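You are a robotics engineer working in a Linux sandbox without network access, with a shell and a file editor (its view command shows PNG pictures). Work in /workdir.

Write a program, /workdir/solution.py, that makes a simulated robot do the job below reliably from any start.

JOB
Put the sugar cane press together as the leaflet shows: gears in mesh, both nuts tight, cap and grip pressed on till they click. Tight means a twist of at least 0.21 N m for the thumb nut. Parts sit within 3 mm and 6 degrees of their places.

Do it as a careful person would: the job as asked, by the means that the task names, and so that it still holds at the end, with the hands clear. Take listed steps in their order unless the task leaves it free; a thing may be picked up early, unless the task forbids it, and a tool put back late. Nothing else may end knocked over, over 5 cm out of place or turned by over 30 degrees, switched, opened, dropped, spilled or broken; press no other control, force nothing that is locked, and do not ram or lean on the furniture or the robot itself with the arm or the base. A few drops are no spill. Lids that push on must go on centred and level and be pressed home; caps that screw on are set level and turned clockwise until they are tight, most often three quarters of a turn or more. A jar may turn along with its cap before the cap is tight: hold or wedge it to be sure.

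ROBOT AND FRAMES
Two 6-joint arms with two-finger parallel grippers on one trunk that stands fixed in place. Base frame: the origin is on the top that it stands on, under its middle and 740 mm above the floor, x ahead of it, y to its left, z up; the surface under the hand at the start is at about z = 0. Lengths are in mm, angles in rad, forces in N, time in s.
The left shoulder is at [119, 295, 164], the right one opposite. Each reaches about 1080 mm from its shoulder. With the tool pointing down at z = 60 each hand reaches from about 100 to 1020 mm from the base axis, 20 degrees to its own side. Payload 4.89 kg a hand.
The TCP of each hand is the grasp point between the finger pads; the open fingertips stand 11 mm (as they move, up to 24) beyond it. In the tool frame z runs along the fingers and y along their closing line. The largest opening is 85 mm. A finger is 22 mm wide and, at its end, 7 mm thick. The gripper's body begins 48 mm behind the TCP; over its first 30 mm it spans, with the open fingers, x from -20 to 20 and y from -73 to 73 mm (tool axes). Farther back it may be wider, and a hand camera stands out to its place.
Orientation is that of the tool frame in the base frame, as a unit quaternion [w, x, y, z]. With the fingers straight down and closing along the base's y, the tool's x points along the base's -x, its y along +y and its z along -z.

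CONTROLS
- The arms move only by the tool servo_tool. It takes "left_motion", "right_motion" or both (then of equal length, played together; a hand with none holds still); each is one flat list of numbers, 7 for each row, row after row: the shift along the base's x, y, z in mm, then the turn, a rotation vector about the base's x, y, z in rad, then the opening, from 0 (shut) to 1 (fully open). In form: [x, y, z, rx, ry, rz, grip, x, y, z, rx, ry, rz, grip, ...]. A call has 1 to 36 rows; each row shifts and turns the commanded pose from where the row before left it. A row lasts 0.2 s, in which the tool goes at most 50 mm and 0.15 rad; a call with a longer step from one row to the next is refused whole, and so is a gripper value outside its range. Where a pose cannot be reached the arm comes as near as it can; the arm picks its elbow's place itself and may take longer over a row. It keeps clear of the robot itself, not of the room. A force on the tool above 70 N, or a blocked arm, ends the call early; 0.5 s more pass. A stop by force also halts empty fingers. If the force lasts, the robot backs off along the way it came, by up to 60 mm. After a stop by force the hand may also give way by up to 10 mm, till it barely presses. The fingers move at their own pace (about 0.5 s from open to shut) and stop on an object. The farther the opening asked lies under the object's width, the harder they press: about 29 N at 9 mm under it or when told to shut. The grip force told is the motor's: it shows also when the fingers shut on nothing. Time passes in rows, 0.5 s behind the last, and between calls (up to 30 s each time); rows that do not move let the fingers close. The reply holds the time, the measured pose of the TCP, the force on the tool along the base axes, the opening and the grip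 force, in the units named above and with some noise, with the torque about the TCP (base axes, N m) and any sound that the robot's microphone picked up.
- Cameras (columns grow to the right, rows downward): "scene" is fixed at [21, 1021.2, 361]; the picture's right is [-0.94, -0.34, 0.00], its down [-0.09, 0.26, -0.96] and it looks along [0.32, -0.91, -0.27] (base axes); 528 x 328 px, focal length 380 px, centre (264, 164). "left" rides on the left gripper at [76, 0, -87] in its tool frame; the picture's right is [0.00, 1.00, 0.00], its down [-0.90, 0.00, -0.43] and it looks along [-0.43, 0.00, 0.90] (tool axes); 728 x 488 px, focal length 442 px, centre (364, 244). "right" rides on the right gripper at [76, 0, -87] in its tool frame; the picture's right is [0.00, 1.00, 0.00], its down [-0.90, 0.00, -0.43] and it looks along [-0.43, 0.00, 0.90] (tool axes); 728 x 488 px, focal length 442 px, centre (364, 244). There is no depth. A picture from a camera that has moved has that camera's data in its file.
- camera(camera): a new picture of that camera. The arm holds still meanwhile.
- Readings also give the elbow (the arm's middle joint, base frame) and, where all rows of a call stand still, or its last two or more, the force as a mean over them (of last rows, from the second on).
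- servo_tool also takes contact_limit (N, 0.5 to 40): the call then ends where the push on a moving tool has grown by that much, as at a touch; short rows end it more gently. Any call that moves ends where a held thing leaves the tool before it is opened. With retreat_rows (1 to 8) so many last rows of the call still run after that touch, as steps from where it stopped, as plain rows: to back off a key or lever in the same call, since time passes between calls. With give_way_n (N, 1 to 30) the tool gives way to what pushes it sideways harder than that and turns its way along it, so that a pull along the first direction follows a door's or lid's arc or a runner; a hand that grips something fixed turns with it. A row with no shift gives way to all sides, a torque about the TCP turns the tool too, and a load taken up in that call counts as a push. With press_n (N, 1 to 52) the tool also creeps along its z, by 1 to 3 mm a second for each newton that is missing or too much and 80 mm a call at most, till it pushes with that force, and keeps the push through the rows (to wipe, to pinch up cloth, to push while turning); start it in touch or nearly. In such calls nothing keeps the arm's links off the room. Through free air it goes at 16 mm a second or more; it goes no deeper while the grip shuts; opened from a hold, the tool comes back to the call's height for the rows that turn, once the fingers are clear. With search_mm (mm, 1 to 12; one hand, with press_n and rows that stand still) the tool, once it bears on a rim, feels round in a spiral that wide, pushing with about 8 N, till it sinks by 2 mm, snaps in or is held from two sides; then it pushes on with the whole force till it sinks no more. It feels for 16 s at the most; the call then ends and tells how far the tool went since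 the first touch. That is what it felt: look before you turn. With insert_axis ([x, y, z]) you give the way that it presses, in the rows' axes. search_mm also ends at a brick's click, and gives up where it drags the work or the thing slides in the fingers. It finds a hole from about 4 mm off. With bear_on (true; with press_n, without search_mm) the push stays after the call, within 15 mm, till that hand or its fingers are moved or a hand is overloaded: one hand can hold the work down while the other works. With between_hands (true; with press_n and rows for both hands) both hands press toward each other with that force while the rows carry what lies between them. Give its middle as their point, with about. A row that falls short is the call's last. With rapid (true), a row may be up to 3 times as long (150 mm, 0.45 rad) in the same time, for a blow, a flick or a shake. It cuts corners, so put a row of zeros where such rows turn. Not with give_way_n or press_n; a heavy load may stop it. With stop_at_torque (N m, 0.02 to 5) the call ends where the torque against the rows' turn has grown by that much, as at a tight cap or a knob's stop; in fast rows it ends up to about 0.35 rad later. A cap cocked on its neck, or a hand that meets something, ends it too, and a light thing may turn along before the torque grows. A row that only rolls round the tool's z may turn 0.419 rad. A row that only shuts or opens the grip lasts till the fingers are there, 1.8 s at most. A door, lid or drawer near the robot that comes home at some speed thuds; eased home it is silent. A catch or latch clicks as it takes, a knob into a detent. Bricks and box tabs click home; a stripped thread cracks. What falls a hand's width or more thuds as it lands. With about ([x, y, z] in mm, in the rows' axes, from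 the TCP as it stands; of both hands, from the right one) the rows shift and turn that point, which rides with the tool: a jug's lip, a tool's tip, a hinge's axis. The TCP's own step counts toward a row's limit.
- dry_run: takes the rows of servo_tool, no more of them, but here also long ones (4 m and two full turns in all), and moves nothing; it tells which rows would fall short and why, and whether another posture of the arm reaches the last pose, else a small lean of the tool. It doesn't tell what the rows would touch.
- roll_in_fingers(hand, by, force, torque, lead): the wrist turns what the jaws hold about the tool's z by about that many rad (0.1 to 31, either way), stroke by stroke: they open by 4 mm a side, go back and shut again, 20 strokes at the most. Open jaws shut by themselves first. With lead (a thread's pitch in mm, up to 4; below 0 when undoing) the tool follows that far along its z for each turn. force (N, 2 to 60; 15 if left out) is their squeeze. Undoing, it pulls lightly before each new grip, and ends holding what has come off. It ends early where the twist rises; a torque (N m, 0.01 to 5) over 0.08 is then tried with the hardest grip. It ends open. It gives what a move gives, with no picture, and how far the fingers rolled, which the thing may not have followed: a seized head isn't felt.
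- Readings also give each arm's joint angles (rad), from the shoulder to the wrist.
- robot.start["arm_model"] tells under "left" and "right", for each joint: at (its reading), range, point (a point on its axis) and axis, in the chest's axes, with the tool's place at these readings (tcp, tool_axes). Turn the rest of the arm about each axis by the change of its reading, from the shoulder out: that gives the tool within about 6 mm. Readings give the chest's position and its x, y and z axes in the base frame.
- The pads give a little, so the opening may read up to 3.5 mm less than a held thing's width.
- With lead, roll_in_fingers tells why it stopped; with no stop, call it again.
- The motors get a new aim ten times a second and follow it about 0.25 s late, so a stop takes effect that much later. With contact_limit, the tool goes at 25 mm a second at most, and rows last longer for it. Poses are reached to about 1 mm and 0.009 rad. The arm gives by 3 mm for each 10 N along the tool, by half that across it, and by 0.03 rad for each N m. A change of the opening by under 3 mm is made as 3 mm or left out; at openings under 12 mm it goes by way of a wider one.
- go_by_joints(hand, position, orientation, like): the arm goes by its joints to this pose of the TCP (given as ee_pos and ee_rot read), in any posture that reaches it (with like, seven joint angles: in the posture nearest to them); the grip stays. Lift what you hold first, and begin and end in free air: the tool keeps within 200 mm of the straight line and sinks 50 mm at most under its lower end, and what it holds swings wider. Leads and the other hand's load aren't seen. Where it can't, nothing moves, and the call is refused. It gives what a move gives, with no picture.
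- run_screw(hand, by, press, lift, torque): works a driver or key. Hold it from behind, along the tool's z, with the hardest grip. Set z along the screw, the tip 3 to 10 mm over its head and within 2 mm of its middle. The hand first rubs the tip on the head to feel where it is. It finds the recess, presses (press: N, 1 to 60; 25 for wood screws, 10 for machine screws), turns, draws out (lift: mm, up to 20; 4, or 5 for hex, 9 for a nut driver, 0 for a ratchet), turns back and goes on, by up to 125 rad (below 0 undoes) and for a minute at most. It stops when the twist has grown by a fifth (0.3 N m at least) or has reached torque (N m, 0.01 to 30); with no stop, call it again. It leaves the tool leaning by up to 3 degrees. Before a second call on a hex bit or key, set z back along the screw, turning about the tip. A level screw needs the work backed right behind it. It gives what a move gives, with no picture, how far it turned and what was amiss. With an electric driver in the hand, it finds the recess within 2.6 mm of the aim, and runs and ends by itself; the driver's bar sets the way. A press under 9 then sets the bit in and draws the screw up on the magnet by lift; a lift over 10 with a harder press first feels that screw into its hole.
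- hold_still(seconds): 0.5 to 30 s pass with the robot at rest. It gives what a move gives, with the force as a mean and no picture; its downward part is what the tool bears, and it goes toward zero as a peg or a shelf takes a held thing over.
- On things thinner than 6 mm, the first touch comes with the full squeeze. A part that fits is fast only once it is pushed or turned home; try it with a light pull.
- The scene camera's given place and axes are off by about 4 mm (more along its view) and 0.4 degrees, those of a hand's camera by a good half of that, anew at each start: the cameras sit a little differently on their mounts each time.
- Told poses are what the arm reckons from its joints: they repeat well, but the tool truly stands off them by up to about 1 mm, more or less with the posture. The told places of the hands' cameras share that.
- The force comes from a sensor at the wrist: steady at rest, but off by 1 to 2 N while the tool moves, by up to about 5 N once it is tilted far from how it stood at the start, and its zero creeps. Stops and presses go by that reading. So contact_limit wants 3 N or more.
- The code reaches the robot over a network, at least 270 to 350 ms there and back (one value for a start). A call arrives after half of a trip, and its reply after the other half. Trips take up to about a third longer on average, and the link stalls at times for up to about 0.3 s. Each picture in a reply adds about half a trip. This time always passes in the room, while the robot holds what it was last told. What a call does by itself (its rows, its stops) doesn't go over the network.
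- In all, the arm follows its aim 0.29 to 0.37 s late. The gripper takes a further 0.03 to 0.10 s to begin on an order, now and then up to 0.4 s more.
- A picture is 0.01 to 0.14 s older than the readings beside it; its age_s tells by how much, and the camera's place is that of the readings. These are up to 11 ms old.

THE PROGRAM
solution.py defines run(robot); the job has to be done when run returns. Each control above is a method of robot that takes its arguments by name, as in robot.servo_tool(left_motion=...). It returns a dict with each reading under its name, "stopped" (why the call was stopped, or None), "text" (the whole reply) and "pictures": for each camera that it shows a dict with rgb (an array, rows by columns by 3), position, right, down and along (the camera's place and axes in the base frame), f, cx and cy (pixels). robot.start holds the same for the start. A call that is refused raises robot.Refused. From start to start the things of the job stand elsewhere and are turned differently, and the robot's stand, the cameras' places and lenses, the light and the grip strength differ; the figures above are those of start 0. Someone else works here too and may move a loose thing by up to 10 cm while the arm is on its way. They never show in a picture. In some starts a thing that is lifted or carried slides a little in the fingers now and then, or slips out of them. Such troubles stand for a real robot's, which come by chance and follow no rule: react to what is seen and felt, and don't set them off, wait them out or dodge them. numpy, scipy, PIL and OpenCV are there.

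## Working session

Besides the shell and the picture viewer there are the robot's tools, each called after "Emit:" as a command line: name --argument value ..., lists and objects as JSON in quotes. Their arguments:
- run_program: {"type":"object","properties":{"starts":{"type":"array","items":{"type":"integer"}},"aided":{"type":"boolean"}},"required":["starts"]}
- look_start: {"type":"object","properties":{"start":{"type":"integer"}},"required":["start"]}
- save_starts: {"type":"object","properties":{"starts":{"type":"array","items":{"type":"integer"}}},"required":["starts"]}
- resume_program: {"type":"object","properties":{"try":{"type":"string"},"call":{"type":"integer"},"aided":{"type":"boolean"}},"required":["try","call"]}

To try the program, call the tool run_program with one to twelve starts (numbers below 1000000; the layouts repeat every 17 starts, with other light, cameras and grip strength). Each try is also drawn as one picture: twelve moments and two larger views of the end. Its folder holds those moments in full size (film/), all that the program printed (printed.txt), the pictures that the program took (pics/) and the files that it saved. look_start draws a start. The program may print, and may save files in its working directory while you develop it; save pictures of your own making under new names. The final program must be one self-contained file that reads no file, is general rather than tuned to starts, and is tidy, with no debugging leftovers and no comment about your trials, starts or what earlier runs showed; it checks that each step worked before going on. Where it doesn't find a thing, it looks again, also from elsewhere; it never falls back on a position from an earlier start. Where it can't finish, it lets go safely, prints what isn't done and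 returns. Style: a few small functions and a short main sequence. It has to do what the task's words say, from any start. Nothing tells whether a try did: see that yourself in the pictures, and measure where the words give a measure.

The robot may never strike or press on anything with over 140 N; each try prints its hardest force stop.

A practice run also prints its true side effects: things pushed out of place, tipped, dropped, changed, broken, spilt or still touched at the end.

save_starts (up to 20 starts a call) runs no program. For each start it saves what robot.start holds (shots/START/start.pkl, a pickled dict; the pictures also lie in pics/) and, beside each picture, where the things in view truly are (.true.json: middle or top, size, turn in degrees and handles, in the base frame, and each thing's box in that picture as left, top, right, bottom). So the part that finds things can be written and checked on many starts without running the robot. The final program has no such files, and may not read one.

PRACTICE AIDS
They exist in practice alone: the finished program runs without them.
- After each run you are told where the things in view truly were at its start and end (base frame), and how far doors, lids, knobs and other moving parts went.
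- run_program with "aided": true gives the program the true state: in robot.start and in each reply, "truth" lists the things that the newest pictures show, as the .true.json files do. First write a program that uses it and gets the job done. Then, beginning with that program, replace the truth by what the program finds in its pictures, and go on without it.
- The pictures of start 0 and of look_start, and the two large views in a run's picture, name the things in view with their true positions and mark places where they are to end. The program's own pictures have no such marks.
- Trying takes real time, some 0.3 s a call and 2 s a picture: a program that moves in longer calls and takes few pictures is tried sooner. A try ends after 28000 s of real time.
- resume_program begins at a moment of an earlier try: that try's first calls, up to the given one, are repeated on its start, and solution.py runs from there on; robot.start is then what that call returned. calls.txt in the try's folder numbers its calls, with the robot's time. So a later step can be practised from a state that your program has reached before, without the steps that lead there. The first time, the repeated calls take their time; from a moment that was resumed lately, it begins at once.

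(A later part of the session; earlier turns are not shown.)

```bash
cd /workdir && cat src/f_handling.py
```

```text
# ---------------------------------------------------------------- handling

PAD = 8.0               # from the fingertips back to the point on which a part is held
SLACK, NARROW = 14, 7   # how much wider than a part the fingers open: usually, and where it is crowded
ROUND = np.arange(24) * PI / 12
ACROSS = np.array([0, PI])
# How the tool may stand to the point that it holds: straight over it, leaning, or leaning and drawn back from it too.
STRAIGHT = [at()]
LEANS = [pose(turn=k * PI / 18 * Y) for k in range(-6, 7)]
OFF_CENTRE = [at(-5) @ lean for lean in LEANS[2:7]] + [at(5) @ lean for lean in LEANS[6:-2]]
# Slants at which a part that was upside down is let go, so that it falls toward its right side.
TIPPED = {"pan": (1.25 * Y, -1.25 * Y), "crank": (1.25 * Y, -1.25 * Y), "bushing": (LYING,)}


@dataclass
class Hold:
    """A way to hold a part: its width there, turns about its z, and points (x, z) of it between the pads.

    The fingertips stay floor above the level on which it rests. They close across its z, unless it is held by its ends.
    """
    width: float
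    turns: np.ndarray
    points: list
    floor: float = 2.5
    by_ends: bool = False


HOLDS = {"pan": Hold(58.4, ACROSS, [(-29, 10.5), (29, 10.5)]), "plate": Hold(50, ACROSS, [(0, 10.5)]),
         "roller": Hold(14, ROUND, [(0, 95)], floor=86.5),
         "spacer": Hold(20, ROUND, [(0, 70)]), "bushing": Hold(29, ROUND, [(0, 14)], floor=6),
         "washer": Hold(24, ROUND, [(0, 2)], floor=-6), "nut": Hold(27.6, ROUND, [(0, 11)]),
         "gear": Hold(53.3, ROUND[1::2], [(0, 11)]), "crank": Hold(29, ACROSS, [(14, 10.5)]),
         "cap": Hold(20.6, ROUND, [(0, 11)]), "grip": Hold(25, ROUND, [(0, 43)])}
FLAT_WASHER = Hold(24, ROUND, [(0, 7)], floor=-1)       # off the rack's ridges, the fingertips go right down
CRANK_PIN = Hold(10, ACROSS + PI / 2, [(THROW, 28)])
# Holds that will do to fetch a part that stands, lies or is upside down.
SPARE_HOLDS = {"pan": [Hold(58.4, ACROSS, [(-50, 10.5), (50, 10.5)])],
               "plate": [Hold(50, ACROSS, [(-30, 10.5), (30, 10.5)])],
               "crank": [Hold(27, ACROSS, [(45, 10.5), (75, 10.5)]), CRANK_PIN]}
LYING_HOLDS = {"roller": [Hold(45.6, ROUND, [(0, 48), (0, 62), (0, 74), (0, 34), (0, 24)])],
               "spacer": [Hold(20, ROUND, [(0, 44), (0, 64), (0, 24)])],
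               "bushing": [Hold(29, ROUND, [(0, 12)]), Hold(14, ACROSS, [(0, 7)], by_ends=True)],
               "crank": [CRANK_PIN],
               "nut": [Hold(27.6, ROUND, [(0, 8.5)]), Hold(14, ACROSS, [(0, 7)], by_ends=True)],
               "cap": [Hold(20.6, ROUND, [(0, 7)]), Hold(16, ACROSS, [(0, 8)], by_ends=True)],
               "grip": [Hold(25, ROUND, [(0, 30), (0, 44)]), Hold(62, ACROSS, [(0, 31)], by_ends=True)]}
UPSIDE_DOWN_HOLDS = {"bushing": [Hold(20.2, ROUND, [(0, 3)], floor=5)], "nut": [Hold(27.6, ROUND, [(0, 7)])],
                     "cap": [Hold(20.6, ROUND, [(0, 5)])], "grip": [Hold(25, ROUND, [(0, 25)])],
                     "crank": [Hold(27, ACROSS, [(5, 5), (95, 5)])], "pan": [Hold(58.4, ACROSS, [(-72, 5), (72, 5)])]}


@dataclass
class Move:
    """A hand, the part that it takes and how, the tool's pose in that part's frame, and where the part is to go."""
    hand: Hand
    part: Thing
    hold: Hold
    opening: float
    grasp: np.ndarray
    goal: np.ndarray


def holds_for(part, spare):
    if part.kind == "washer" and abs(part.bottom - 17) > 3:
        return [FLAT_WASHER]
    standing = [HOLDS[family(part.kind)]] + SPARE_HOLDS.get(part.kind, []) * spare
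    fallen = LYING_HOLDS if part.lying else UPSIDE_DOWN_HOLDS if part.pose[2, 2] < 0 else {}
    return fallen.get(family(part.kind), standing)


def grasps(part, hold, leans):
    """Tool poses that hold a part where it is, leaning about the line on which the fingers close."""
    floor = part.bottom + hold.floor
    for (x, z), turn, lean in itertools.product(hold.points, hold.turns, leans):
        across = part.pose[:3, :3] @ (np.cos(turn) * Z if hold.by_ends else (-np.sin(turn), np.cos(turn), 0))
        if abs(across[2]) < 0.45:
            ahead = part.pose[:3, :2] @ (np.cos(turn), np.sin(turn)) if part.upright else unit(np.cross(across, Z))
            spot = pose(apply(part.pose, (x, 0, z)), np.column_stack([ahead, across, np.cross(ahead, across)]))
            tool = spot @ lean @ DOWN @ at(z=PAD - tip_reach(hold.width))
            yield at(z=max(0.0, floor - lowest_tip(tool, hold.width))) @ tool


def moves(bench, space, part, hold, goals, leans, slack):
    """All ways in which a hand has room to take a part by this hold to one of the goals, each with its merit."""
    for tool in grasps(part, hold, leans):
        grasp = inverse(part.pose) @ tool
        taking = space.ease(at(z=3 * (hold is FLAT_WASHER)) @ tool, hold.width + slack)
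        if taking == -np.inf:
            continue
        repeats = sum(gap(tool, T) < 25 and np.linalg.norm(turn_between(tool, T)) < 0.4 for T in bench.tried)
        spin = -yaw_of(grasp, 2) if hold.by_ends else PI / 2 - yaw_of(grasp, 1)
        for goal in goals if part.shape.period else goals @ at(yaw=spin):
            placing = space.ease(at(z=10) @ goal @ grasp, hold.width + SLACK)
            if placing > -np.inf:
                merit = min(taking, placing) + 0.3 * (taking + placing) - 1.5 * repeats - gap(part.pose, goal) / 800
                own_side = space.hand.side * tool[1, 3] / 1000
                yield merit + own_side, Move(space.hand, part, hold, hold.width + slack, grasp, goal)


def workable(bench, move):
    """Whether the arm can follow the whole of a move."""
    hand, start, end = move.hand, move.part.pose @ move.grasp, move.goal @ move.grasp
    load, over = Thing(move.part.kind, inverse(move.grasp)), above(bench, move.part.kind, move.goal) @ move.grasp
    space = Space(hand, bench.without(move.part))
    near = clear_of(move.part, start, move.opening)
    if min(space.room(T, move.opening).min() for T in hand.path(near, start, pace=8)[:-1]) < 1:
        return False
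    bench.use(hand)
    if not (hand.reaches(hand.path(hand.tool, near, start)) and hand.reaches(hand.path(hand.tool, over, end))):
        return False
    return any(bench.way_to(hand, near, hand.path(near, start) + way + hand.path(over, end))
               for way in itertools.islice(space.ways(start, over, move.hold.width, load), 3))


def plan(bench, parts, goals_for, leans, slack=SLACK, spare=False):
    """The best workable move of one of the parts to one of its goals, or None."""
    options = []
    for part, hand in itertools.product(parts, bench.hands):
        space, goals = Space(hand, bench.without(part)), np.reshape(goals_for(hand), (-1, 4, 4))
        for hold in holds_for(part, spare):
            options += moves(bench, space, part, hold, goals, leans, slack)
    ranked = [move for _, move in sorted(options, key=lambda option: -option[0])]
    return next((move for move in ranked[:4] + ranked[4::1 + len(ranked) // 24] if workable(bench, move)), None)


def clear_of(thing, tool, opening):
    """The tool's pose raised till the fingertips are well above a thing."""
    return at(z=thing.skin[:, 2].max() + 22 - lowest_tip(tool, opening)) @ tool


def above(bench, kind, goal):
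    """A part's goal, raised just clear of what stands there."""
    part, points = Thing(kind, goal), np.vstack([thing.skin for thing in bench.fixed + bench.built])
    under = cKDTree(part.skin[:, :2]).query(points[:, :2], distance_upper_bound=8)[0] < 8
    return at(z=points[under, 2].max(initial=part.bottom) + 14 - part.bottom) @ goal


def make_sure(bench, move):
    """Look at a part from near by, and suit the move to what is seen."""
    part, planned = move.part, move.part.pose
    views = bench.inspect(move.hand, clear_of(part, planned @ move.grasp, move.opening))
    seen, clear = examine(part, views, bench.without(part))
    spin = at(yaw=yaw_of(inverse(planned) @ seen.pose) if "roller" in part.kind and part.upright else 0.0)
    if part.kind == "gear":
        spin = max((at(), at(yaw=PI / 6)), key=lambda T: clearness(Thing("gear", seen.pose @ T), views))
        seen.pose = seen.pose @ spin
    part.pose, move.grasp, move.goal = seen.pose, inverse(spin) @ move.grasp, move.goal @ spin
    if clear < 0.3 or tilt_between(planned, seen.pose) > 0.25:
        raise (Surprise if clear > 0.45 else Mistaken)(f"the {part.kind} does not lie as it seemed to", part.middle)
    if seen.upright and abs(seen.bottom - Thing(part.kind, planned).bottom) < 2:
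        part.pose[2, 3] = (planned[2, 3] + seen.pose[2, 3]) / 2


def pinch(hand, part, tool, width):
    """Lift something thin off a flat top: with the fingertips pressed down beside it, and shut only just enough."""
    hand.open_to(width + NARROW)
    hand.move(at(z=6) @ tool, contact_limit=8)
    hand.settle(at(z=6) @ tool)
    hand.rise(-10, pace=0.8, contact_limit=3)
    hand.open_to(width + 2.6)
    hand.rise(-2)
    hand.open_to(width - 1.2)
    hand.rise(6, pace=1)
    if hand.read("grip_force") < 0.8:
        hand.open_to(width + NARROW)
        raise Surprise(f"the fingers did not get hold of the {part.kind}")
    part.pose = at(z=4) @ part.pose


def pick(bench, move):
    hand, part = move.hand, move.part
    hand.open_to(move.opening)
    make_sure(bench, move)
    tool = part.pose @ move.grasp
    bench.tried.append(tool)
    bench.glances.clear()
    hand.move(clear_of(part, tool, move.opening))
    if move.hold is FLAT_WASHER:
        pinch(hand, part, tool, move.hold.width)
    else:
        if not hand.move(tool, contact_limit=8):
            hand.settle(tool)
        if gap(hand.tool, tool) > 4:
            raise Trouble(f"the fingers met something beside the {part.kind}", part.middle)
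        hand.open_to(0)
    if not -4.5 < hand.opening - move.hold.width < 2.5:
        hand.open_to(move.opening)
        raise Mistaken(f"the fingers missed the {part.kind}", part.middle)
    bench.loose.remove(part)
    inside, pinched = inverse(hand.tool) @ part.pose, apply(move.grasp, (0, 0, tip_reach(move.hold.width) - PAD))
    hand.load = Thing(part.kind, at(y=-apply(inside, pinched)[1]) @ inside)
    hand.origin, hand.taken_at = part.pose, hand.tool
    draw_out(bench, hand)


def draw_out(bench, hand):
    """Pull the held part out from under the pan's spout, if it is there."""
    x, y, z = apply(inverse(hand.base), hand.held.skin).T
    under = (abs(x) < 17) & (-66 < y) & (y < -30)
    if len(bench.built) > 1 and under.any() and z.min() < 20:
        shift = pose((-66 - y[under].max()) * hand.base[:3, 1])
        hand.move(at(z=2) @ shift @ hand.tool, contact_limit=8)
        hand.origin, hand.taken_at = shift @ hand.origin, shift @ hand.taken_at


def check_load(bench, hand):
    """See how the held part sits now: most likely as it did or a little lower, else anyhow between the pads."""
    view, others = hand.look(), neighbours(hand.held, bench.built)
    kind, expected = hand.load.kind, view.tool @ hand.load.pose
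    pads = view.tool @ at(z=tip_reach(hand.opening) - PAD) @ pose(turn=PI / 2 * X)

    def clear(T):
        risen = (apply(T @ inverse(expected), pads[:3, 3]) - pads[:3, 3])[2]
        return clearness(Thing(kind, T), [view], others) - 0.04 * max(risen, 0)

    def refit(tilt):
        guess = Thing(kind, pads @ at(yaw=tilt) @ inverse(pads) @ sunk)
        guess.pose = sweep(guess, [view], pads, 5, 0.25, others)
        return align(guess, [view], pads, (2, 2, 0, 0, 0, 0.05), others)[0]

    def unless_clearer(likely, rivals):
        return max([likely, *rivals], key=lambda T: clear(T) + 0.1 * (T is likely))

    sunk = max((at(z=-depth) @ expected for depth in np.arange(-2, 10, 0.4)), key=clear)
    seen = unless_clearer(sunk, [refit(0)])
    if clear(sunk) < 0.5:
        seen = unless_clearer(seen, map(refit, (-1, -0.5, 0.5, 1)))
    if clear(seen) > 0.25:
        hand.load = Thing(kind, inverse(view.tool) @ seen)
    if clear(seen) <= 0.25 or tilt_between(seen, expected) > 0.35:
        raise Trouble(f"the {kind} does not sit right in the fingers", hand.origin[:3, 3])


def carry(bench, hand, goal):
    """Bring the held part over its goal, unless it is on its way in there already."""
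    if np.hypot(*(hand.held.pose - goal)[:2, 3]) > 3 or tilt_between(hand.held.pose, goal) > 0.1:
        bench.travel(hand, above(bench, hand.load.kind, goal) @ inverse(hand.load.pose))


def let_go(hand):
    part = hand.held
    hand.load = None
    hand.open_to(hand.opening + 2 + SLACK)
    hand.move(clear_of(part, hand.tool, hand.opening), contact_limit=10)


def set_down(bench, hand, goal):
    if not hand.move(at(z=4) @ goal @ inverse(hand.load.pose), contact_limit=4):
        hand.rise(-20, pace=1.5, contact_limit=4)
    bench.loose.append(Thing(hand.load.kind, goal))
    let_go(hand)


def free_spots(bench, hand, kind, turn):
    """Poses in which a part could rest like this on the emptiest patches of the table near a hand."""
    taken = cKDTree(np.vstack([thing.skin for thing in bench.things])[:, :2])
    grid = np.mgrid[230:580:15, -100:500:15].reshape(2, -1).T * (1, hand.side)
    radius = np.hypot(*(grid - hand.shoulder[:2]).T)
    space = np.minimum(taken.query(grid)[0], 170) * (radius > 320) - abs(radius - 450) / 20
    bands = np.digitize(grid[:, 1] * hand.side, (100, 300))
    spots = [grid[bands == band][space[bands == band].argmax()] for band in range(3)]
    placed = [Thing(kind, at(*spot, 0, yaw) @ resting(kind, turn)) for spot in spots for yaw in ROUND[::2]]
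    placed = [thing for thing in placed if taken.query(thing.skin[::3, :2])[0].min() > 20]
    return handiest(Space(hand, bench.things), placed) if turn.any() else [thing.pose for thing in placed]


def handiest(space, placed):
    """Those of a part's poses from which it can best be taken again to be turned further up."""
    def prospect(thing):
        return sum((1 - thing.pose[:3, 2] @ tool[:3, 2]) ** 4 for hold in holds_for(thing, True)
                   for tool in grasps(thing, hold, LEANS) if space.ease(tool, hold.width + SLACK) > -np.inf)

    prospects = [prospect(thing) for thing in placed]
    return [thing.pose @ at(yaw=spin) for thing, value in zip(placed, prospects) if value >= 0.7 * max(prospects)
            for spin in ((0,) if thing.shape.period else ACROSS)]


def pulls_for(bench, part):
    """Shifts by which a part could be dragged without meeting anything, those to open and handy places first."""
    def free(pull):
        swept = np.vstack([core + share * pull for share in np.linspace(0.1, 1, 10)])
        return not any(other.shape.holds(apply(inverse(other.pose), swept)).any() for other in others)

    def merit(pull):
        x, y, _ = part.middle + pull
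        room = min(taken.query(core + pull)[0].min(), 60)
        return room - (np.hypot(x - 430, abs(y) - 250) + np.linalg.norm(pull)) / 8

    others, core = bench.without(part), part.skin + 2 * unit(part.middle - part.skin + 1e-9) + Z
    taken, bearings = cKDTree(np.vstack([other.skin for other in others])), np.r_[ROUND, ACROSS + yaw_of(part.pose, 2)]
    pulls = np.vstack([raised(polar(length, bearings), 0) for length in (25, 60, 120)])
    return sorted(filter(free, pulls), key=merit, reverse=True)


def clasps(part):
    """Tool poses and openings that have a part between the fingers, however it may turn when they shut."""
    for yaw in ROUND:
        spot = pose(part.middle, yaw * Z)
        opening = 2 * abs(apply(inverse(spot), part.skin)[:, 1]).max() + NARROW
        for lean in (LEANS + OFF_CENTRE) * int(opening < STROKE and part.kind != "washer"):
            tool = spot @ lean @ DOWN @ at(z=PAD - tip_reach(0))
            yield at(z=max(0.0, part.bottom + 2.5 - lowest_tip(tool, 10))) @ tool, opening


def presses(part):
    """Tool poses with the shut fingertips just over the top of a part."""
    top = part.skin[part.skin[:, 2] > part.skin[:, 2].max() - 1].mean(0)
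    for yaw, lean in itertools.product(ROUND, LEANS):
        yield pose(top + 9 * Z, yaw * Z) @ lean @ DOWN @ at(z=-tip_reach(0)), 0


def tow(bench, hand, tool, opening, pull):
    """Clasp what lies at a pose of the tool, or press on it if the fingers are shut, and pull it along."""
    bench.glances.clear()
    hand.move(tool, contact_limit=8)
    if opening:
        hand.open_to(0)
    else:
        hand.rise(-19, pace=2, contact_limit=3)
        hand.rise(-2)
    hand.move(pose(pull) @ hand.tool, pace=4, contact_limit=15)
    hand.open_to(opening)
    hand.rise(30, contact_limit=10)


def drag(bench, part):
    """Pull a part that can't be taken as it lies out into the open."""
    def ease(space, tool, opening, pull=np.zeros(3)):
        shut = min(opening, (part.shape.high - part.shape.low).min())
        return min(space.ease(T, width) for T, width in ((tool @ at(z=-25), opening), (tool, opening), (tool, shut),
                                                         (pose(pull / 2) @ tool, shut), (pose(pull) @ tool, opening)))

    spaces, pulls = [Space(hand, bench.without(part)) for hand in bench.hands], pulls_for(bench, part)
    for catches in (clasps, presses):
        roomy = [(space, *catch) for space in spaces for catch in catches(part) if space.ease(*catch) > -np.inf]
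        roomy = sorted((catch for catch in roomy if ease(*catch) > -np.inf), key=lambda catch: -ease(*catch))
        for pull, (space, tool, opening) in itertools.product(pulls[:12], roomy[::1 + len(roomy) // 12]):
            if ease(space, tool, opening, pull) > -np.inf:
                hand, start = space.hand, tool @ at(z=-25)
                bench.use(hand)
                hand.open_to(opening)
                way = bench.way_to(hand, start, [tool, pose(pull) @ tool])
                if way:
                    bench.travel(hand, start, way)
                    tow(bench, hand, tool, opening, pull)
                    part.pose = pose(pull) @ part.pose
                    return


def fetch(bench, parts):
    """Bring one of the parts, which lie or are hard to get at, to an open patch, as nearly upright as can be."""
    kind = parts[0].kind
    tipped = TIPPED.get(kind, ()) if parts[0].pose[2, 2] < -0.7 else ()
    for turn in (STANDING, *tipped, *RESTS[kind][1:]):
        goals = {hand: free_spots(bench, hand, kind, turn) for hand in bench.hands}
        for leans, slack in ((LEANS, SLACK), (LEANS + OFF_CENTRE, NARROW)):
            move = plan(bench, parts, goals.get, leans, slack, spare=True)
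            if move:
                pick(bench, move)
                carry(bench, move.hand, move.goal)
                check_load(bench, move.hand)
                set_down(bench, move.hand, move.goal)
                if any(turn is slant for slant in tipped):
                    raise Trouble(f"the {kind} had to be tipped over", move.goal[:3, 3])
                return
    drag(bench, parts[0])
    raise Trouble(f"there was no room to take the {kind}", parts[0].middle)


def empty_hands(bench):
    """What a hand still holds goes back to its old place: as it lay or, if the arm can't do that, as it hangs."""
    for hand in filter(lambda hand: hand.load, bench.hands):
        goal, tool = hand.origin, at(z=4) @ hand.origin @ inverse(hand.load.pose)
        roomy = Space(hand, bench.things).ease(tool, hand.opening) > -np.inf
        if not (roomy and hand.reaches(hand.path(hand.tool, tool))):
            hanging = Thing(hand.load.kind, hand.taken_at @ hand.load.pose)
            goal = at(z=Thing(hanging.kind, goal).bottom - hanging.bottom) @ hanging.pose
        carry(bench, hand, goal)
        set_down(bench, hand, goal)
```

```bash
cd /workdir && cat src/g_steps.py src/h_main.py
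```

```text
# ---------------------------------------------------------------- the leaflet's steps

TIGHT = 0.3     # N m
PITCH = 2.0
PLAY = 0.13     # of a hexagon shaft in its hole, either way
# Where a part does not go in, it is tried turned (hexagons only) and shifted along the tool's x and y.
TURNS = (0.3, -0.3, 0.15, -0.15)
SHIFTS = ((-1, 0), (1, 0), (0, 1), (0, -1), (0, 0), (-2, 0), (2, 0), (1.3, 1.3), (-1.3, -1.3), (1.3, -1.3), (-1.3, 1.3))
# How far aside the table is looked over anew, for each further try at a step.
RETRIES = (0, 40, -40, 20, -20) * 5


def enter(bench, hand, step, goal):
    """Lower the held part a little way into its fit, trying round about. Returns the turn with which it went in."""
    tries = [(0, 0, 0)] + [(turn, 0, 0) for turn in TURNS if step.fit is key_on] + [(0, *xy) for xy in SHIFTS]
    for turn, x, y in tries:
        if (turn, x, y) == (0, 0, 0) or step.kind in ("crank", "washer"):
            check_load(bench, hand)
        if step.fit in (screw_on, press_on) and tilt_between(hand.load.pose, DOWN) > 0.07:
            raise Trouble(f"the {step.kind} has tilted in the fingers", hand.origin[:3, 3])
        start = goal @ at(z=step.entry - step.z + 2.5, yaw=turn) @ inverse(hand.load.pose) @ at(x, y)
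        hand.move(start, contact_limit=6)
        hand.settle(start, [hand.load.pose[:3, 3], hand.load.middle])
        hand.rise(-7.5, pace=0.8, contact_limit=4)
        if start[2, 3] - hand.tool[2, 3] > 2.5 + step.lead_in:
            return turn
        hand.move(at(z=4) @ start)
    raise Trouble(f"the {step.kind} does not go onto its place", goal[:3, 3])


def above_seat(hand, goal):
    return hand.held.pose[2, 3] - goal[2, 3]


def push_home(hand, step, goal):
    """Lower the held part onto its seat, feeling for the fit where it sticks."""
    for allowance in (3, 5.5, 5.5):
        hand.rise(-3 - above_seat(hand, goal), pace=2.5, contact_limit=7)
        if above_seat(hand, goal) < step.drop + allowance:
            return
        hand.follow([hand.tool], press_n=10, search_mm=3, insert_axis=[0, 0, -1])
    raise Trouble(f"the {step.kind} does not go down to its seat", goal[:3, 3])


def slide_on(bench, hand, step, goal, twist):
    enter(bench, hand, step, goal)
    push_home(hand, step, goal)


def key_on(bench, hand, step, goal, twist):
    """Slide a hexagon hole onto its shaft, and turn both into line before the part goes down."""
    twist += enter(bench, hand, step, goal @ at(yaw=twist))
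    hand.rise(step.entry - step.z - 7.5 - above_seat(hand, goal), contact_limit=7)
    height = at(z=above_seat(hand, goal))
    for yaw in (-np.sign(twist) * PLAY, 0) if abs(twist) > 0.04 else ():
        hand.move(height @ goal @ at(yaw=yaw) @ inverse(hand.load.pose))
    push_home(hand, step, goal)


def screw_on(bench, hand, step, goal, twist):
    """Run a nut down its rod till the twist tells that it is tight."""
    enter(bench, hand, step, goal)
    for _ in range(4):
        hand.reading = hand.robot.roll_in_fingers(hand=hand.name, by=31, torque=TIGHT, lead=PITCH)
        if hand.reading["stopped"]:
            break
    if "rose to the torque" not in (hand.reading["stopped"] or ""):
        let_go(hand)
        raise Trouble("the nut did not run down tight", goal[:3, 3])


def press_on(bench, hand, step, goal, twist):
    """Push a part on, harder each time, till it is heard to snap in."""
    hand.heard = ""
    enter(bench, hand, step, goal)
    hand.rise(-above_seat(hand, goal), pace=2.5, contact_limit=7)
    for force in (15, 25, 35):
        hand.follow([hand.tool] * 8, press_n=force)
        if "snap" in hand.heard or "click" in hand.heard:
            return
    raise Trouble(f"the {step.kind} did not click", goal[:3, 3])


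def swing_into_line(hand, grip):
    """Turn the crank by its held grip till it points along the base."""
    aside = apply(inverse(hand.base), grip[:3, 3])[1]
    hand.move(pose(-aside * hand.base[:3, 1]) @ hand.tool, contact_limit=10)


@dataclass
class Step:
    """Where a part belongs in the base's frame, and how it gets there.

    Its close fit begins at the height entry, and it is in once it has gone lead_in deeper. It may be let go drop above
    its seat. mate is the kind of part onto which it goes, if that has to be looked at first.
    """
    kind: str
    x: float
    z: float
    entry: float
    fit: callable = slide_on
    lead_in: float = 3.0
    drop: float = 0.0
    yaw: float = 0.0
    mate: str = ""

    def goals(self, hand):
        period = 0 if "roller" in self.kind else SHAPES[self.kind].period
        yaws = np.arange(0, 2 * PI - 0.01, period) if period else ROUND
        return [hand.base @ at(self.x, 0, self.z, self.yaw + yaw) for yaw in yaws]


STEPS = [Step("pan", 0, 30, 45),
         Step("side roller", -48, 32, 45), Step("drive roller", 0, 32, 45), Step("side roller", 48, 32, 45),
         *[Step("spacer", x, 30, 144.5) for x in RODS],
         Step("plate", 0, 119, 144.5),
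         *[Step("bushing", x, 119, 132, drop=4) for x in AXES],
         *[Step("washer", x, 129, 144.5, drop=6) for x in RODS],
         *[Step("nut", x, 131, 144.5, screw_on, lead_in=-9) for x in RODS],
         *[Step("gear", x, 133, 148, key_on, yaw=PI / 12, mate="side roller") for x in (-48, 48)],
         Step("gear", 0, 133, 157, key_on, mate="drive roller"),
         Step("crank", 0, 148, 157, key_on, mate="drive roller"),
         Step("cap", 0, 158, 166, press_on, lead_in=-9, mate="drive roller"),
         Step("grip", THROW, 158, 187.5, press_on, mate="crank")]


def choose(bench, step):
    """Decide which hand takes which of the step's parts and how, fetching one out if none will do as it lies."""
    for _ in range(4):
        parts = [thing for thing in bench.loose if thing.kind == step.kind]
        if not parts:
            raise Trouble(f"no {step.kind} was found")
        parts = [part for part in parts if in_the_way(bench, part)] or parts
        for leans in [STRAIGHT, LEANS[3:-3]][:1 + (step.fit in (slide_on, key_on))]:
            move = plan(bench, [part for part in parts if part.upright], step.goals, leans)
            if move:
                return move
        fetch(bench, parts)
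    raise Trouble(f"the {step.kind} is hard to get at", parts[0].middle)


def in_the_way(bench, part):
    """Whether a loose part lies on the press."""
    return (abs(apply(inverse(bench.built[0].pose), part.middle)[:2]) < (140, 36)).all()


def see_mate(bench, step, move):
    """The pose of the shaft or pin onto which the part goes."""
    mates = [thing for thing in bench.built if thing.kind == step.mate]
    mate = min(mates, key=lambda thing: gap(thing.pose, move.goal))
    move.hand.open_to(move.opening)
    views = bench.inspect(move.hand, clear_of(mate, move.goal @ move.grasp, move.opening))
    others = bench.without(mate)
    seen, clear = locate(mate, views, others, shift=2.5, turn=0.1 if step.kind == "grip" else PI / 6, rise=1)
    if clear < 0.25:
        raise Trouble(f"the {step.mate} was not seen clearly", mate.middle)
    mate.pose = seen.pose
    return seen.pose @ at(THROW * (step.kind == "grip"))


def gear_goal(bench, step, move):
    """The roomiest goal near the planned one that suits the way the held gear's hexagon is turned."""
    space = Space(move.hand, bench.things)
    goals = [goal for goal in step.goals(move.hand) if abs(wrap(yaw_of(goal) - yaw_of(move.goal))) < 0.6]
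    return max(goals, key=lambda goal: space.ease(at(z=10) @ goal @ move.grasp, move.opening))


def seated(part, goal):
    """Whether a part is seen where it belongs."""
    turned = wrap(yaw_of(part.pose) - yaw_of(goal), part.shape.period) if part.shape.period > 2 else 0.0
    near = (abs(part.pose - goal)[:3, 3] < (2.5, 2.5, 4)).all()
    return near and tilt_between(part.pose, goal) < 0.07 and abs(turned) < 0.09


def install(bench, step):
    move = choose(bench, step)
    hand = move.hand
    mate = see_mate(bench, step, move) if step.mate else move.goal
    pick(bench, move)
    goal = gear_goal(bench, step, move) if step.kind == "gear" else move.goal
    goal[:2, 3] = mate[:2, 3]
    twist = wrap(yaw_of(mate) - yaw_of(goal), PI / 3) if step.fit is key_on else 0.0
    carry(bench, hand, goal @ at(yaw=twist))
    step.fit(bench, hand, step, goal, twist)
    if step.kind == "grip":
        swing_into_line(hand, goal)
    let_go(hand)
    part = Thing(step.kind, goal)
    bench.loose.append(part)
    if step.fit is not press_on:
        seen, clear = locate(part, bench.inspect(hand, hand.tool), bench.things, shift=2, turn=0.04, rise=2)
        if clear < 0.3 or not seated(seen, goal):
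            raise Trouble(f"the {step.kind} does not sit in its place", part.middle)
    return part


def recover(bench, step, trouble, shift):
    """See where everything is after some trouble. Returns the step's part if it sits in its place after all."""
    if isinstance(trouble, Surprise):
        return None
    empty_hands(bench)
    if isinstance(trouble, Mistaken):
        bench.doubts.append(trouble.place)
    if trouble.place is not None:
        bench.look_about(trouble.place)
    goal = step.goals(bench.hands[0])[0]
    hints = [Thing(step.kind, at(z=z) @ goal) for z in (0, step.entry - step.z)]
    bench.take_stock(bench.survey(shift) + list(bench.glances), family(step.kind), hints)
    if step.fit in (slide_on, key_on):
        return next((part for part in bench.loose if part.kind == step.kind and seated(part, goal)), None)


def do(bench, step):
    """Carry out a step, as often as it takes."""
    bench.tried, bench.doubts, trouble = [], [], None
    for shift in (None, *RETRIES):
        try:
            part = trouble and recover(bench, step, trouble, shift) or install(bench, step)
        except Trouble as error:
            trouble = error
            print(f"Trying again: {trouble}.")
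        else:
            bench.loose.remove(part)
            return bench.built.append(part)
    raise trouble


# ---------------------------------------------------------------- the job

def get_ready(bench):
    for shift in RETRIES[:3]:
        try:
            return bench.get_bearings(shift)
        except Trouble as trouble:
            print(f"Looking again: {trouble}.")
    raise Trouble("the press could not be made out on the table")


def stand_back(bench):
    """Put down whatever is held and take both hands clear."""
    for action in (empty_hands, *[lambda bench, hand=hand: bench.park(hand) for hand in bench.hands]):
        try:
            action(bench)
        except Trouble as trouble:
            print(f"While standing back: {trouble}.")


def run(robot):
    bench = Bench(robot)
    try:
        get_ready(bench)
        for step in STEPS:
            do(bench, step)
        print("The press is put together.")
    except (Trouble, robot.Refused) as trouble:
        missing = ", ".join(step.kind for step in STEPS[max(len(bench.built) - 1, 0):])
        print(f"Not done ({trouble}). Still to be put in: {missing}.")
    stand_back(bench)
```

```bash
cd /workdir && cat src/a_geometry.py src/b_parts.py
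```

```text
"""Assemble the sugar cane press in the order of its leaflet.

Lengths are in mm and angles in rad; a pose is a 4 x 4 matrix in the robot's base frame.
"""
import copy
import itertools
from collections import deque
from dataclasses import dataclass
from functools import cached_property, lru_cache

import cv2
import numpy as np
from scipy.optimize import least_squares
from scipy.spatial import cKDTree
from scipy.spatial.transform import Rotation

X, Y, Z = np.eye(3)
PI = np.pi


class Trouble(Exception):
    """Something did not work and may be tried again; place is where to look first."""

    def __init__(self, message, place=None):
        super().__init__(message)
        self.place = place


class Mistaken(Trouble):
    """A part is not where it seemed to be, so that what is seen at that place is to be doubted."""


class Surprise(Trouble):
    """A part is still in plain view where it was, so that the step can be planned anew without looking round."""


# ---------------------------------------------------------------- geometry

def unit(v):
    return v / np.linalg.norm(v, axis=-1, keepdims=True)


def pose(position=(0, 0, 0), turn=(0, 0, 0)):
    T = np.eye(4)
    T[:3, :3] = turn if np.ndim(turn) == 2 else Rotation.from_rotvec(turn).as_matrix()
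    T[:3, 3] = position
    return T


def at(x=0.0, y=0.0, z=0.0, yaw=0.0):
    return pose((x, y, z), yaw * Z)


def inverse(T):
    return pose(-T[:3, 3] @ T[:3, :3], T[:3, :3].T)


def apply(T, points):
    return np.asarray(points, float) @ T[:3, :3].T + T[:3, 3]


def yaw_of(T, axis=0):
    return np.arctan2(T[1, axis], T[0, axis])


def wrap(angle, period=2 * PI):
    return (angle + period / 2) % period - period / 2


def turn_between(A, B):
    return Rotation.from_matrix(B[:3, :3] @ A[:3, :3].T).as_rotvec()


def gap(A, B):
    return np.linalg.norm(A[:3, 3] - B[:3, 3])


def tilt_between(A, B):
    return np.arccos(np.clip(A[:3, 2] @ B[:3, 2], -1, 1))


def corners_of(x0, x1, y0, y1, z0, z1):
    return np.array([(x, y, z) for x in (x0, x1) for y in (y0, y1) for z in (z0, z1)])


def polar(radius, angle):
    return np.c_[radius * np.cos(angle), radius * np.sin(angle)]


def circle(r, x=0.0, y=0.0):
    return polar(r, np.linspace(0, 2 * PI, 16 + 4 * int(r), endpoint=False)) + (x, y)


def hexagon(across_flats):
    return polar(across_flats / np.sqrt(3), PI / 6 + np.arange(6) * PI / 3)


def box(x0, x1, y0, y1):
    return np.array([(x0, y0), (x1, y0), (x1, y1), (x0, y1)], float)


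class Prism:
    """A counter-clockwise outline drawn out from z0 to z1; a bore if it is hollow."""

    def __init__(self, corners, z0, z1, hollow=False):
        self.corners, self.z0, self.z1, self.hollow = corners, z0, z1, hollow
        sides = np.roll(corners, -1, 0) - corners
        counts = np.ceil(np.linalg.norm(sides, axis=1) / 2).astype(int)
        self.normals = unit(sides)[:, ::-1] * (1, -1)
        self.rim = np.vstack([a + np.outer(np.arange(n) + 0.5, d / n) for a, d, n in zip(corners, sides, counts)])
        self.along = np.repeat(unit(sides), counts, axis=0)
        self.outward = self.along[:, ::-1] * ((-1, 1) if hollow else (1, -1))

    def outline_from(self, eye):
        """Points on its upright edges that are sharp or that bound it as seen from eye."""
        facing = ((eye[:2] - self.corners) * self.normals).sum(1) > 0
        sharp = (self.normals * np.roll(self.normals, 1, 0)).sum(1) < 0.55
        corners = [] if self.hollow else self.corners[(facing != np.roll(facing, 1)) | (facing & sharp)]
        return np.array([(*c, z) for c in corners for z in np.arange(self.z0 + 1, self.z1 - 0.5, 2.0)]).reshape(-1, 3)


def bore(corners, z0, z1):
    return Prism(corners, z0, z1, hollow=True)


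def raised(flat, z):
    return np.c_[flat, np.full(len(flat), float(z))]


class Shape:
    """The solid model of a kind of part, standing on z = 0 as it does in the press."""

    def __init__(self, colour, period, *prisms):
        self.colour, self.period, self.prisms = colour, period, prisms
        solid = np.vstack([raised(p.corners, z) for p in prisms if not p.hollow for z in (p.z0, p.z1)])
        self.low, self.high = solid.min(0), solid.max(0)
        self.middle = (self.low + self.high) / 2
        self.grain = max(0.15, (self.high - self.low).max() / 2000)
        self.levels = np.unique([(p.z0, p.z1) for p in prisms])
        self.layers = np.zeros((len(self.levels), *np.int32((self.high - self.low)[1::-1] / self.grain + 2)), np.uint8)
        for p in prisms:
            for k in np.flatnonzero((self.levels >= p.z0) & (self.levels < p.z1)):
                cv2.fillPoly(self.layers[k], [self.cells(p.corners)], int(not p.hollow))

    def cells(self, flat):
        return np.int32((flat - self.low[:2]) / self.grain + 0.5)

    def holds(self, points):
        solid = ((points > self.low) & (points < self.high)).all(-1)
        x, y = self.cells(points[solid, :2]).T
        solid[solid] = self.layers[np.searchsorted(self.levels, points[solid, 2]) - 1, y, x]
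        return solid

    @cached_property
    def rims(self):
        """Points and directions of its sharp level edges."""
        found = []
        for p in self.prisms:
            for z, up in ((p.z0, -0.35), (p.z1, 0.35)):
                inside, above, beside = (self.holds(raised(p.rim + side * p.outward, z + rise))
                                         for side, rise in ((-0.35, -up), (-0.35, up), (0.35, -up)))
                found.append(np.c_[raised(p.rim, z), raised(p.along, 0)][inside & ~above & ~beside])
        return np.hsplit(np.vstack(found), 2)

    @cached_property
    def skin(self):
        """Points spread over its walls and tops."""
        grid = np.mgrid[self.low[0]:self.high[0]:6, self.low[1]:self.high[1]:6].reshape(2, -1).T
        tops = [raised(grid, z)[self.holds(raised(grid, z - 0.1)) & ~self.holds(raised(grid, z + 0.1))]
                for z in self.levels]
        walls = [raised(p.rim[::2], z) for p in self.prisms if not p.hollow
                 for z in np.linspace(p.z0, p.z1, 2 + int(p.z1 - p.z0) // 6)]
        return np.vstack(tops + walls)

    def hides(self, points, eye):
        """Which of the points it hides from eye, all in its own frame."""
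        rays = unit(eye - points) + 1e-9
        ends = np.sort([(self.low - points) / rays, (self.high - points) / rays], axis=0)
        near, far = np.maximum(ends[0].max(1), 0.8), ends[1].min(1)
        hidden = far > near
        steps = near[hidden, None] + (far - near)[hidden, None] * np.linspace(0.02, 1, 40) ** 2
        hidden[hidden] = self.holds(points[hidden, None] + steps[..., None] * rays[hidden, None]).any(1)
        return hidden

    def edges_from(self, eye):
        """Points and directions of the edges that can be seen from eye."""
        upright = np.vstack([p.outline_from(eye) for p in self.prisms])
        points, along = np.vstack([self.rims[0], upright]), np.vstack([self.rims[1], np.tile(Z, (len(upright), 1))])
        aside = unit(np.cross(along, eye - points))
        seen = ~self.hides(points + 0.35 * aside, eye) | ~self.hides(points - 0.35 * aside, eye)
        return points[seen], along[seen]


# ---------------------------------------------------------------- the parts

AXES = (-48.0, 0.0, 48.0)       # roller axes along the base
RODS = (-118.0, 118.0)          # tie rods along the base
THROW = 105.0                   # from the crank's hub to its pin


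def gear_outline():
    radii, flanks = np.array([19, 23.3, 27.3, 27.3, 23.3, 19]), np.array([-2.9, -2.4, -1, 1, 2.4, 2.9])
    return polar(np.tile(radii, 12), (np.arange(12)[:, None] * PI / 6 + flanks / radii).ravel())


def crank_outline():
    return np.vstack([polar(15, np.linspace(1.54, 2 * PI - 1.54, 20)),
                      polar(12, np.linspace(-1.54, 1.54, 16)) + (THROW, 0)])


def pad_outline(half, tip):
    """A finger's pad along the tool's z and x, with the fingers wide open."""
    quarter = polar(4, np.linspace(0, PI / 2, 5)) + (tip - 4, half - 4)
    return np.vstack([(-27, -half), quarter[::-1] * (1, -1), quarter, (-27, half)])


def roller(hex_top, *stub):
    return Shape("grey", PI / 3, Prism(circle(7), 0, 12), Prism(circle(22.8), 12, 83), Prism(circle(21.6), 83, 84),
                 Prism(circle(7), 84, 100), Prism(hexagon(10.4), 100, hex_top - 2),
                 Prism(hexagon(8.3), hex_top - 2, hex_top), *stub)


SHAPES = {
    "pads": Shape("black", 0,
                  Prism(pad_outline(11.2, 10.1), -48.9, -43.8), Prism(pad_outline(10.8, 10.6), -43.8, -42.5),
                  Prism(pad_outline(10.8, 10.6), 42.5, 43.8), Prism(pad_outline(11.2, 10.1), 43.8, 48.9)),
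    "post": Shape("black", 0, Prism(circle(77), 0, 60), Prism(circle(62), 60, 228)),
    "leaflet": Shape("paper", 2 * PI, Prism(box(8, 195, -206, 206), 0, 20), Prism(box(70, 195, -206, 206), 20, 140),
                     Prism(box(190, 500, -900, 900), 0, 300)),
    "brink": Shape("grey", 2 * PI, Prism(box(-900, 900, 0, 300), -10, 40)),
    "base": Shape("red", PI, Prism(box(-138.5, 138.5, -35.5, 35.5), 0, 29.7),
                  *[p for x in AXES for p in (Prism(circle(11.5, x), 29, 44.7), bore(circle(7.5, x), 30, 45))],
                  *[Prism(circle(4, x), 29, 144.5) for x in RODS]),
    "holder": Shape("wood", PI, Prism(box(-110, 110, -32, 32), 0, 20),
                    *[bore(circle(7.6, x), 2, 20) for x in (-75, 0, 75)]),
    "rack": Shape("wood", 2 * PI, Prism(box(-110, 110, -28, 28), 0, 8),
                  *[Prism(box(x - 4.5, x + 4.5, -21, 21), 8, 17) for x in (-85, -35)]),
    "pan": Shape("grey", 2 * PI, Prism(box(-88, 88, -29.2, 29.2), 0, 14.5), Prism(box(-13, 13, -62, -27), 0, 11.5),
                 bore(box(-85.5, 85.5, -26.7, 26.7), 2, 15), bore(box(-10.5, 10.5, -63, -26), 2, 15),
                 *[bore(circle(12.8, x), 0, 2) for x in AXES]),
    "side roller": roller(116),
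    "drive roller": roller(125, Prism(circle(4), 125, 133), Prism(circle(3.2), 133, 134)),
    "spacer": Shape("grey", 0, Prism(circle(10), 0, 89), bore(circle(5.6), 0, 89)),
    "plate": Shape("red", PI, Prism(box(-135, 135, -25, 25), 0, 10),
                   *[bore(circle(10.8, x), 0, 10) for x in AXES], *[bore(circle(4.6, x), 0, 10) for x in RODS]),
    "bushing": Shape("brass", 0, Prism(circle(10.1), 0, 10), Prism(circle(14.5), 10, 14), bore(circle(7.7), 0, 14)),
    "washer": Shape("grey", 0, Prism(circle(12), 0, 2), bore(circle(4.7), 0, 2)),
    "nut": Shape("black", 0, Prism(circle(7), 0, 4), Prism(circle(13.8), 3.5, 13), Prism(circle(13.1), 13, 14),
                 bore(circle(4.3), 0, 14)),
    "gear": Shape("grey", PI / 3, Prism(gear_outline(), 0, 14), bore(hexagon(11.3), 0, 14)),
    "crank": Shape("red", 2 * PI, Prism(crank_outline(), 0, 10), Prism(circle(5, THROW), 10, 39.5),
                   bore(hexagon(11.5), 0, 10)),
    "cap": Shape("black", 0, Prism(circle(10.3), 0, 13), Prism(circle(7.5), 13, 16), bore(circle(4.3), 0, 10)),
    "grip": Shape("wood", 0, Prism(circle(12.5), 0, 59), Prism(circle(9.5), 59, 62), bore(circle(5.4), 0, 31)),
}
# What the arms keep clear of at the back: the leaflet's slanting page and the wall behind it.
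SHAPES["leaflet"].skin = np.vstack([np.mgrid[-212:213:8, 0:270:8].reshape(2, -1).T @ [Y, Z + X / 2],
                                    np.mgrid[215:216, -900:900:20, 0:700:20].reshape(3, -1).T])
# Of the drop beyond an edge of the table, only the edge itself is kept clear of.
SHAPES["brink"].skin = np.outer(np.arange(-900, 900, 8), X)

# How the parts may lie about, as turns from the way they stand in the press.
STANDING, LYING, UPSIDE_DOWN = 0 * Y, PI / 2 * Y, PI * Y
RESTS = {**dict.fromkeys(SHAPES, (STANDING,)),
         **dict.fromkeys(("side roller", "drive roller", "spacer"), (STANDING, LYING)),
         **dict.fromkeys(("nut", "cap", "grip"), (STANDING, LYING, UPSIDE_DOWN)),
         "bushing": (STANDING, 1.16 * Y, UPSIDE_DOWN),
         "crank": (STANDING, PI / 2 * X, -PI / 2 * X, 3.4 * Y),
         "pan": (STANDING, UPSIDE_DOWN)}


def resting(kind, turn=STANDING, height=0.0):
    """The pose in which a part rests at this height, with its middle over the origin."""
    shape, T = SHAPES[kind], pose(turn=turn)
    return pose((*-apply(T, shape.middle)[:2], height - apply(T, shape.skin)[:, 2].min())) @ T


@dataclass(eq=False)
class Thing:
    kind: str
    pose: np.ndarray

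    @property
    def shape(self):
        return SHAPES[self.kind]

    @property
    def middle(self):
        return apply(self.pose, self.shape.middle)

    @property
    def skin(self):
        return apply(self.pose, self.shape.skin)

    @property
    def bottom(self):
        return self.skin[:, 2].min()

    @property
    def upright(self):
        return self.pose[2, 2] > 0.98

    @property
    def lying(self):
        return abs(self.pose[2, 2]) < 0.7

    def turned_over(self):
        """The same part in the same place, end for end."""
        heart = apply(self.pose, 47.5 * Z) if "roller" in self.kind else self.middle
        T = pose(heart, PI * (Z if self.lying else self.pose[:3, 1])) @ pose(-heart) @ self.pose
        return Thing(self.kind, at(z=self.bottom - Thing(self.kind, T).bottom) @ T)


@lru_cache(maxsize=None)
def hand_boxes(opening):
    """The hand as rows of x0, x1, y0, y1, z0, z1 in the tool frame: fingers first, then what is behind them."""
    h, tip = opening / 2, tip_reach(opening)
    finger = [(-11, 11, h, h + 7.5, tip - 6, tip), (-11.5, 11.5, h, h + 14, tip - 42, tip - 6),
              (-19, 19, h, min(h + 38, 74), -49, tip - 42)]
    mirrored = [(x0, x1, -y1, -y0, z0, z1) for x0, x1, y0, y1, z0, z1 in finger]
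    return np.array(finger + mirrored + [(-19, 19, -74, 74, -100, -49), (-57, 0, -19, 19, -122, -82),
                                         (0, 101, -15, 15, -128, -82)])


@lru_cache(maxsize=None)
def finger_shape(opening):
    return Shape("black", 0, *[Prism(box(*b[:4]), *b[4:]) for b in hand_boxes(opening)[:6]])


def tip_reach(opening):
    """How far the fingertips stand beyond the TCP."""
    return np.sqrt(57.05 ** 2 - (opening / 2 - 5) ** 2) - 32.5


def lowest_tip(tool, opening):
    return min(apply(tool, corners_of(*b))[:, 2].min() for b in hand_boxes(round(opening))[[0, 3]])
```

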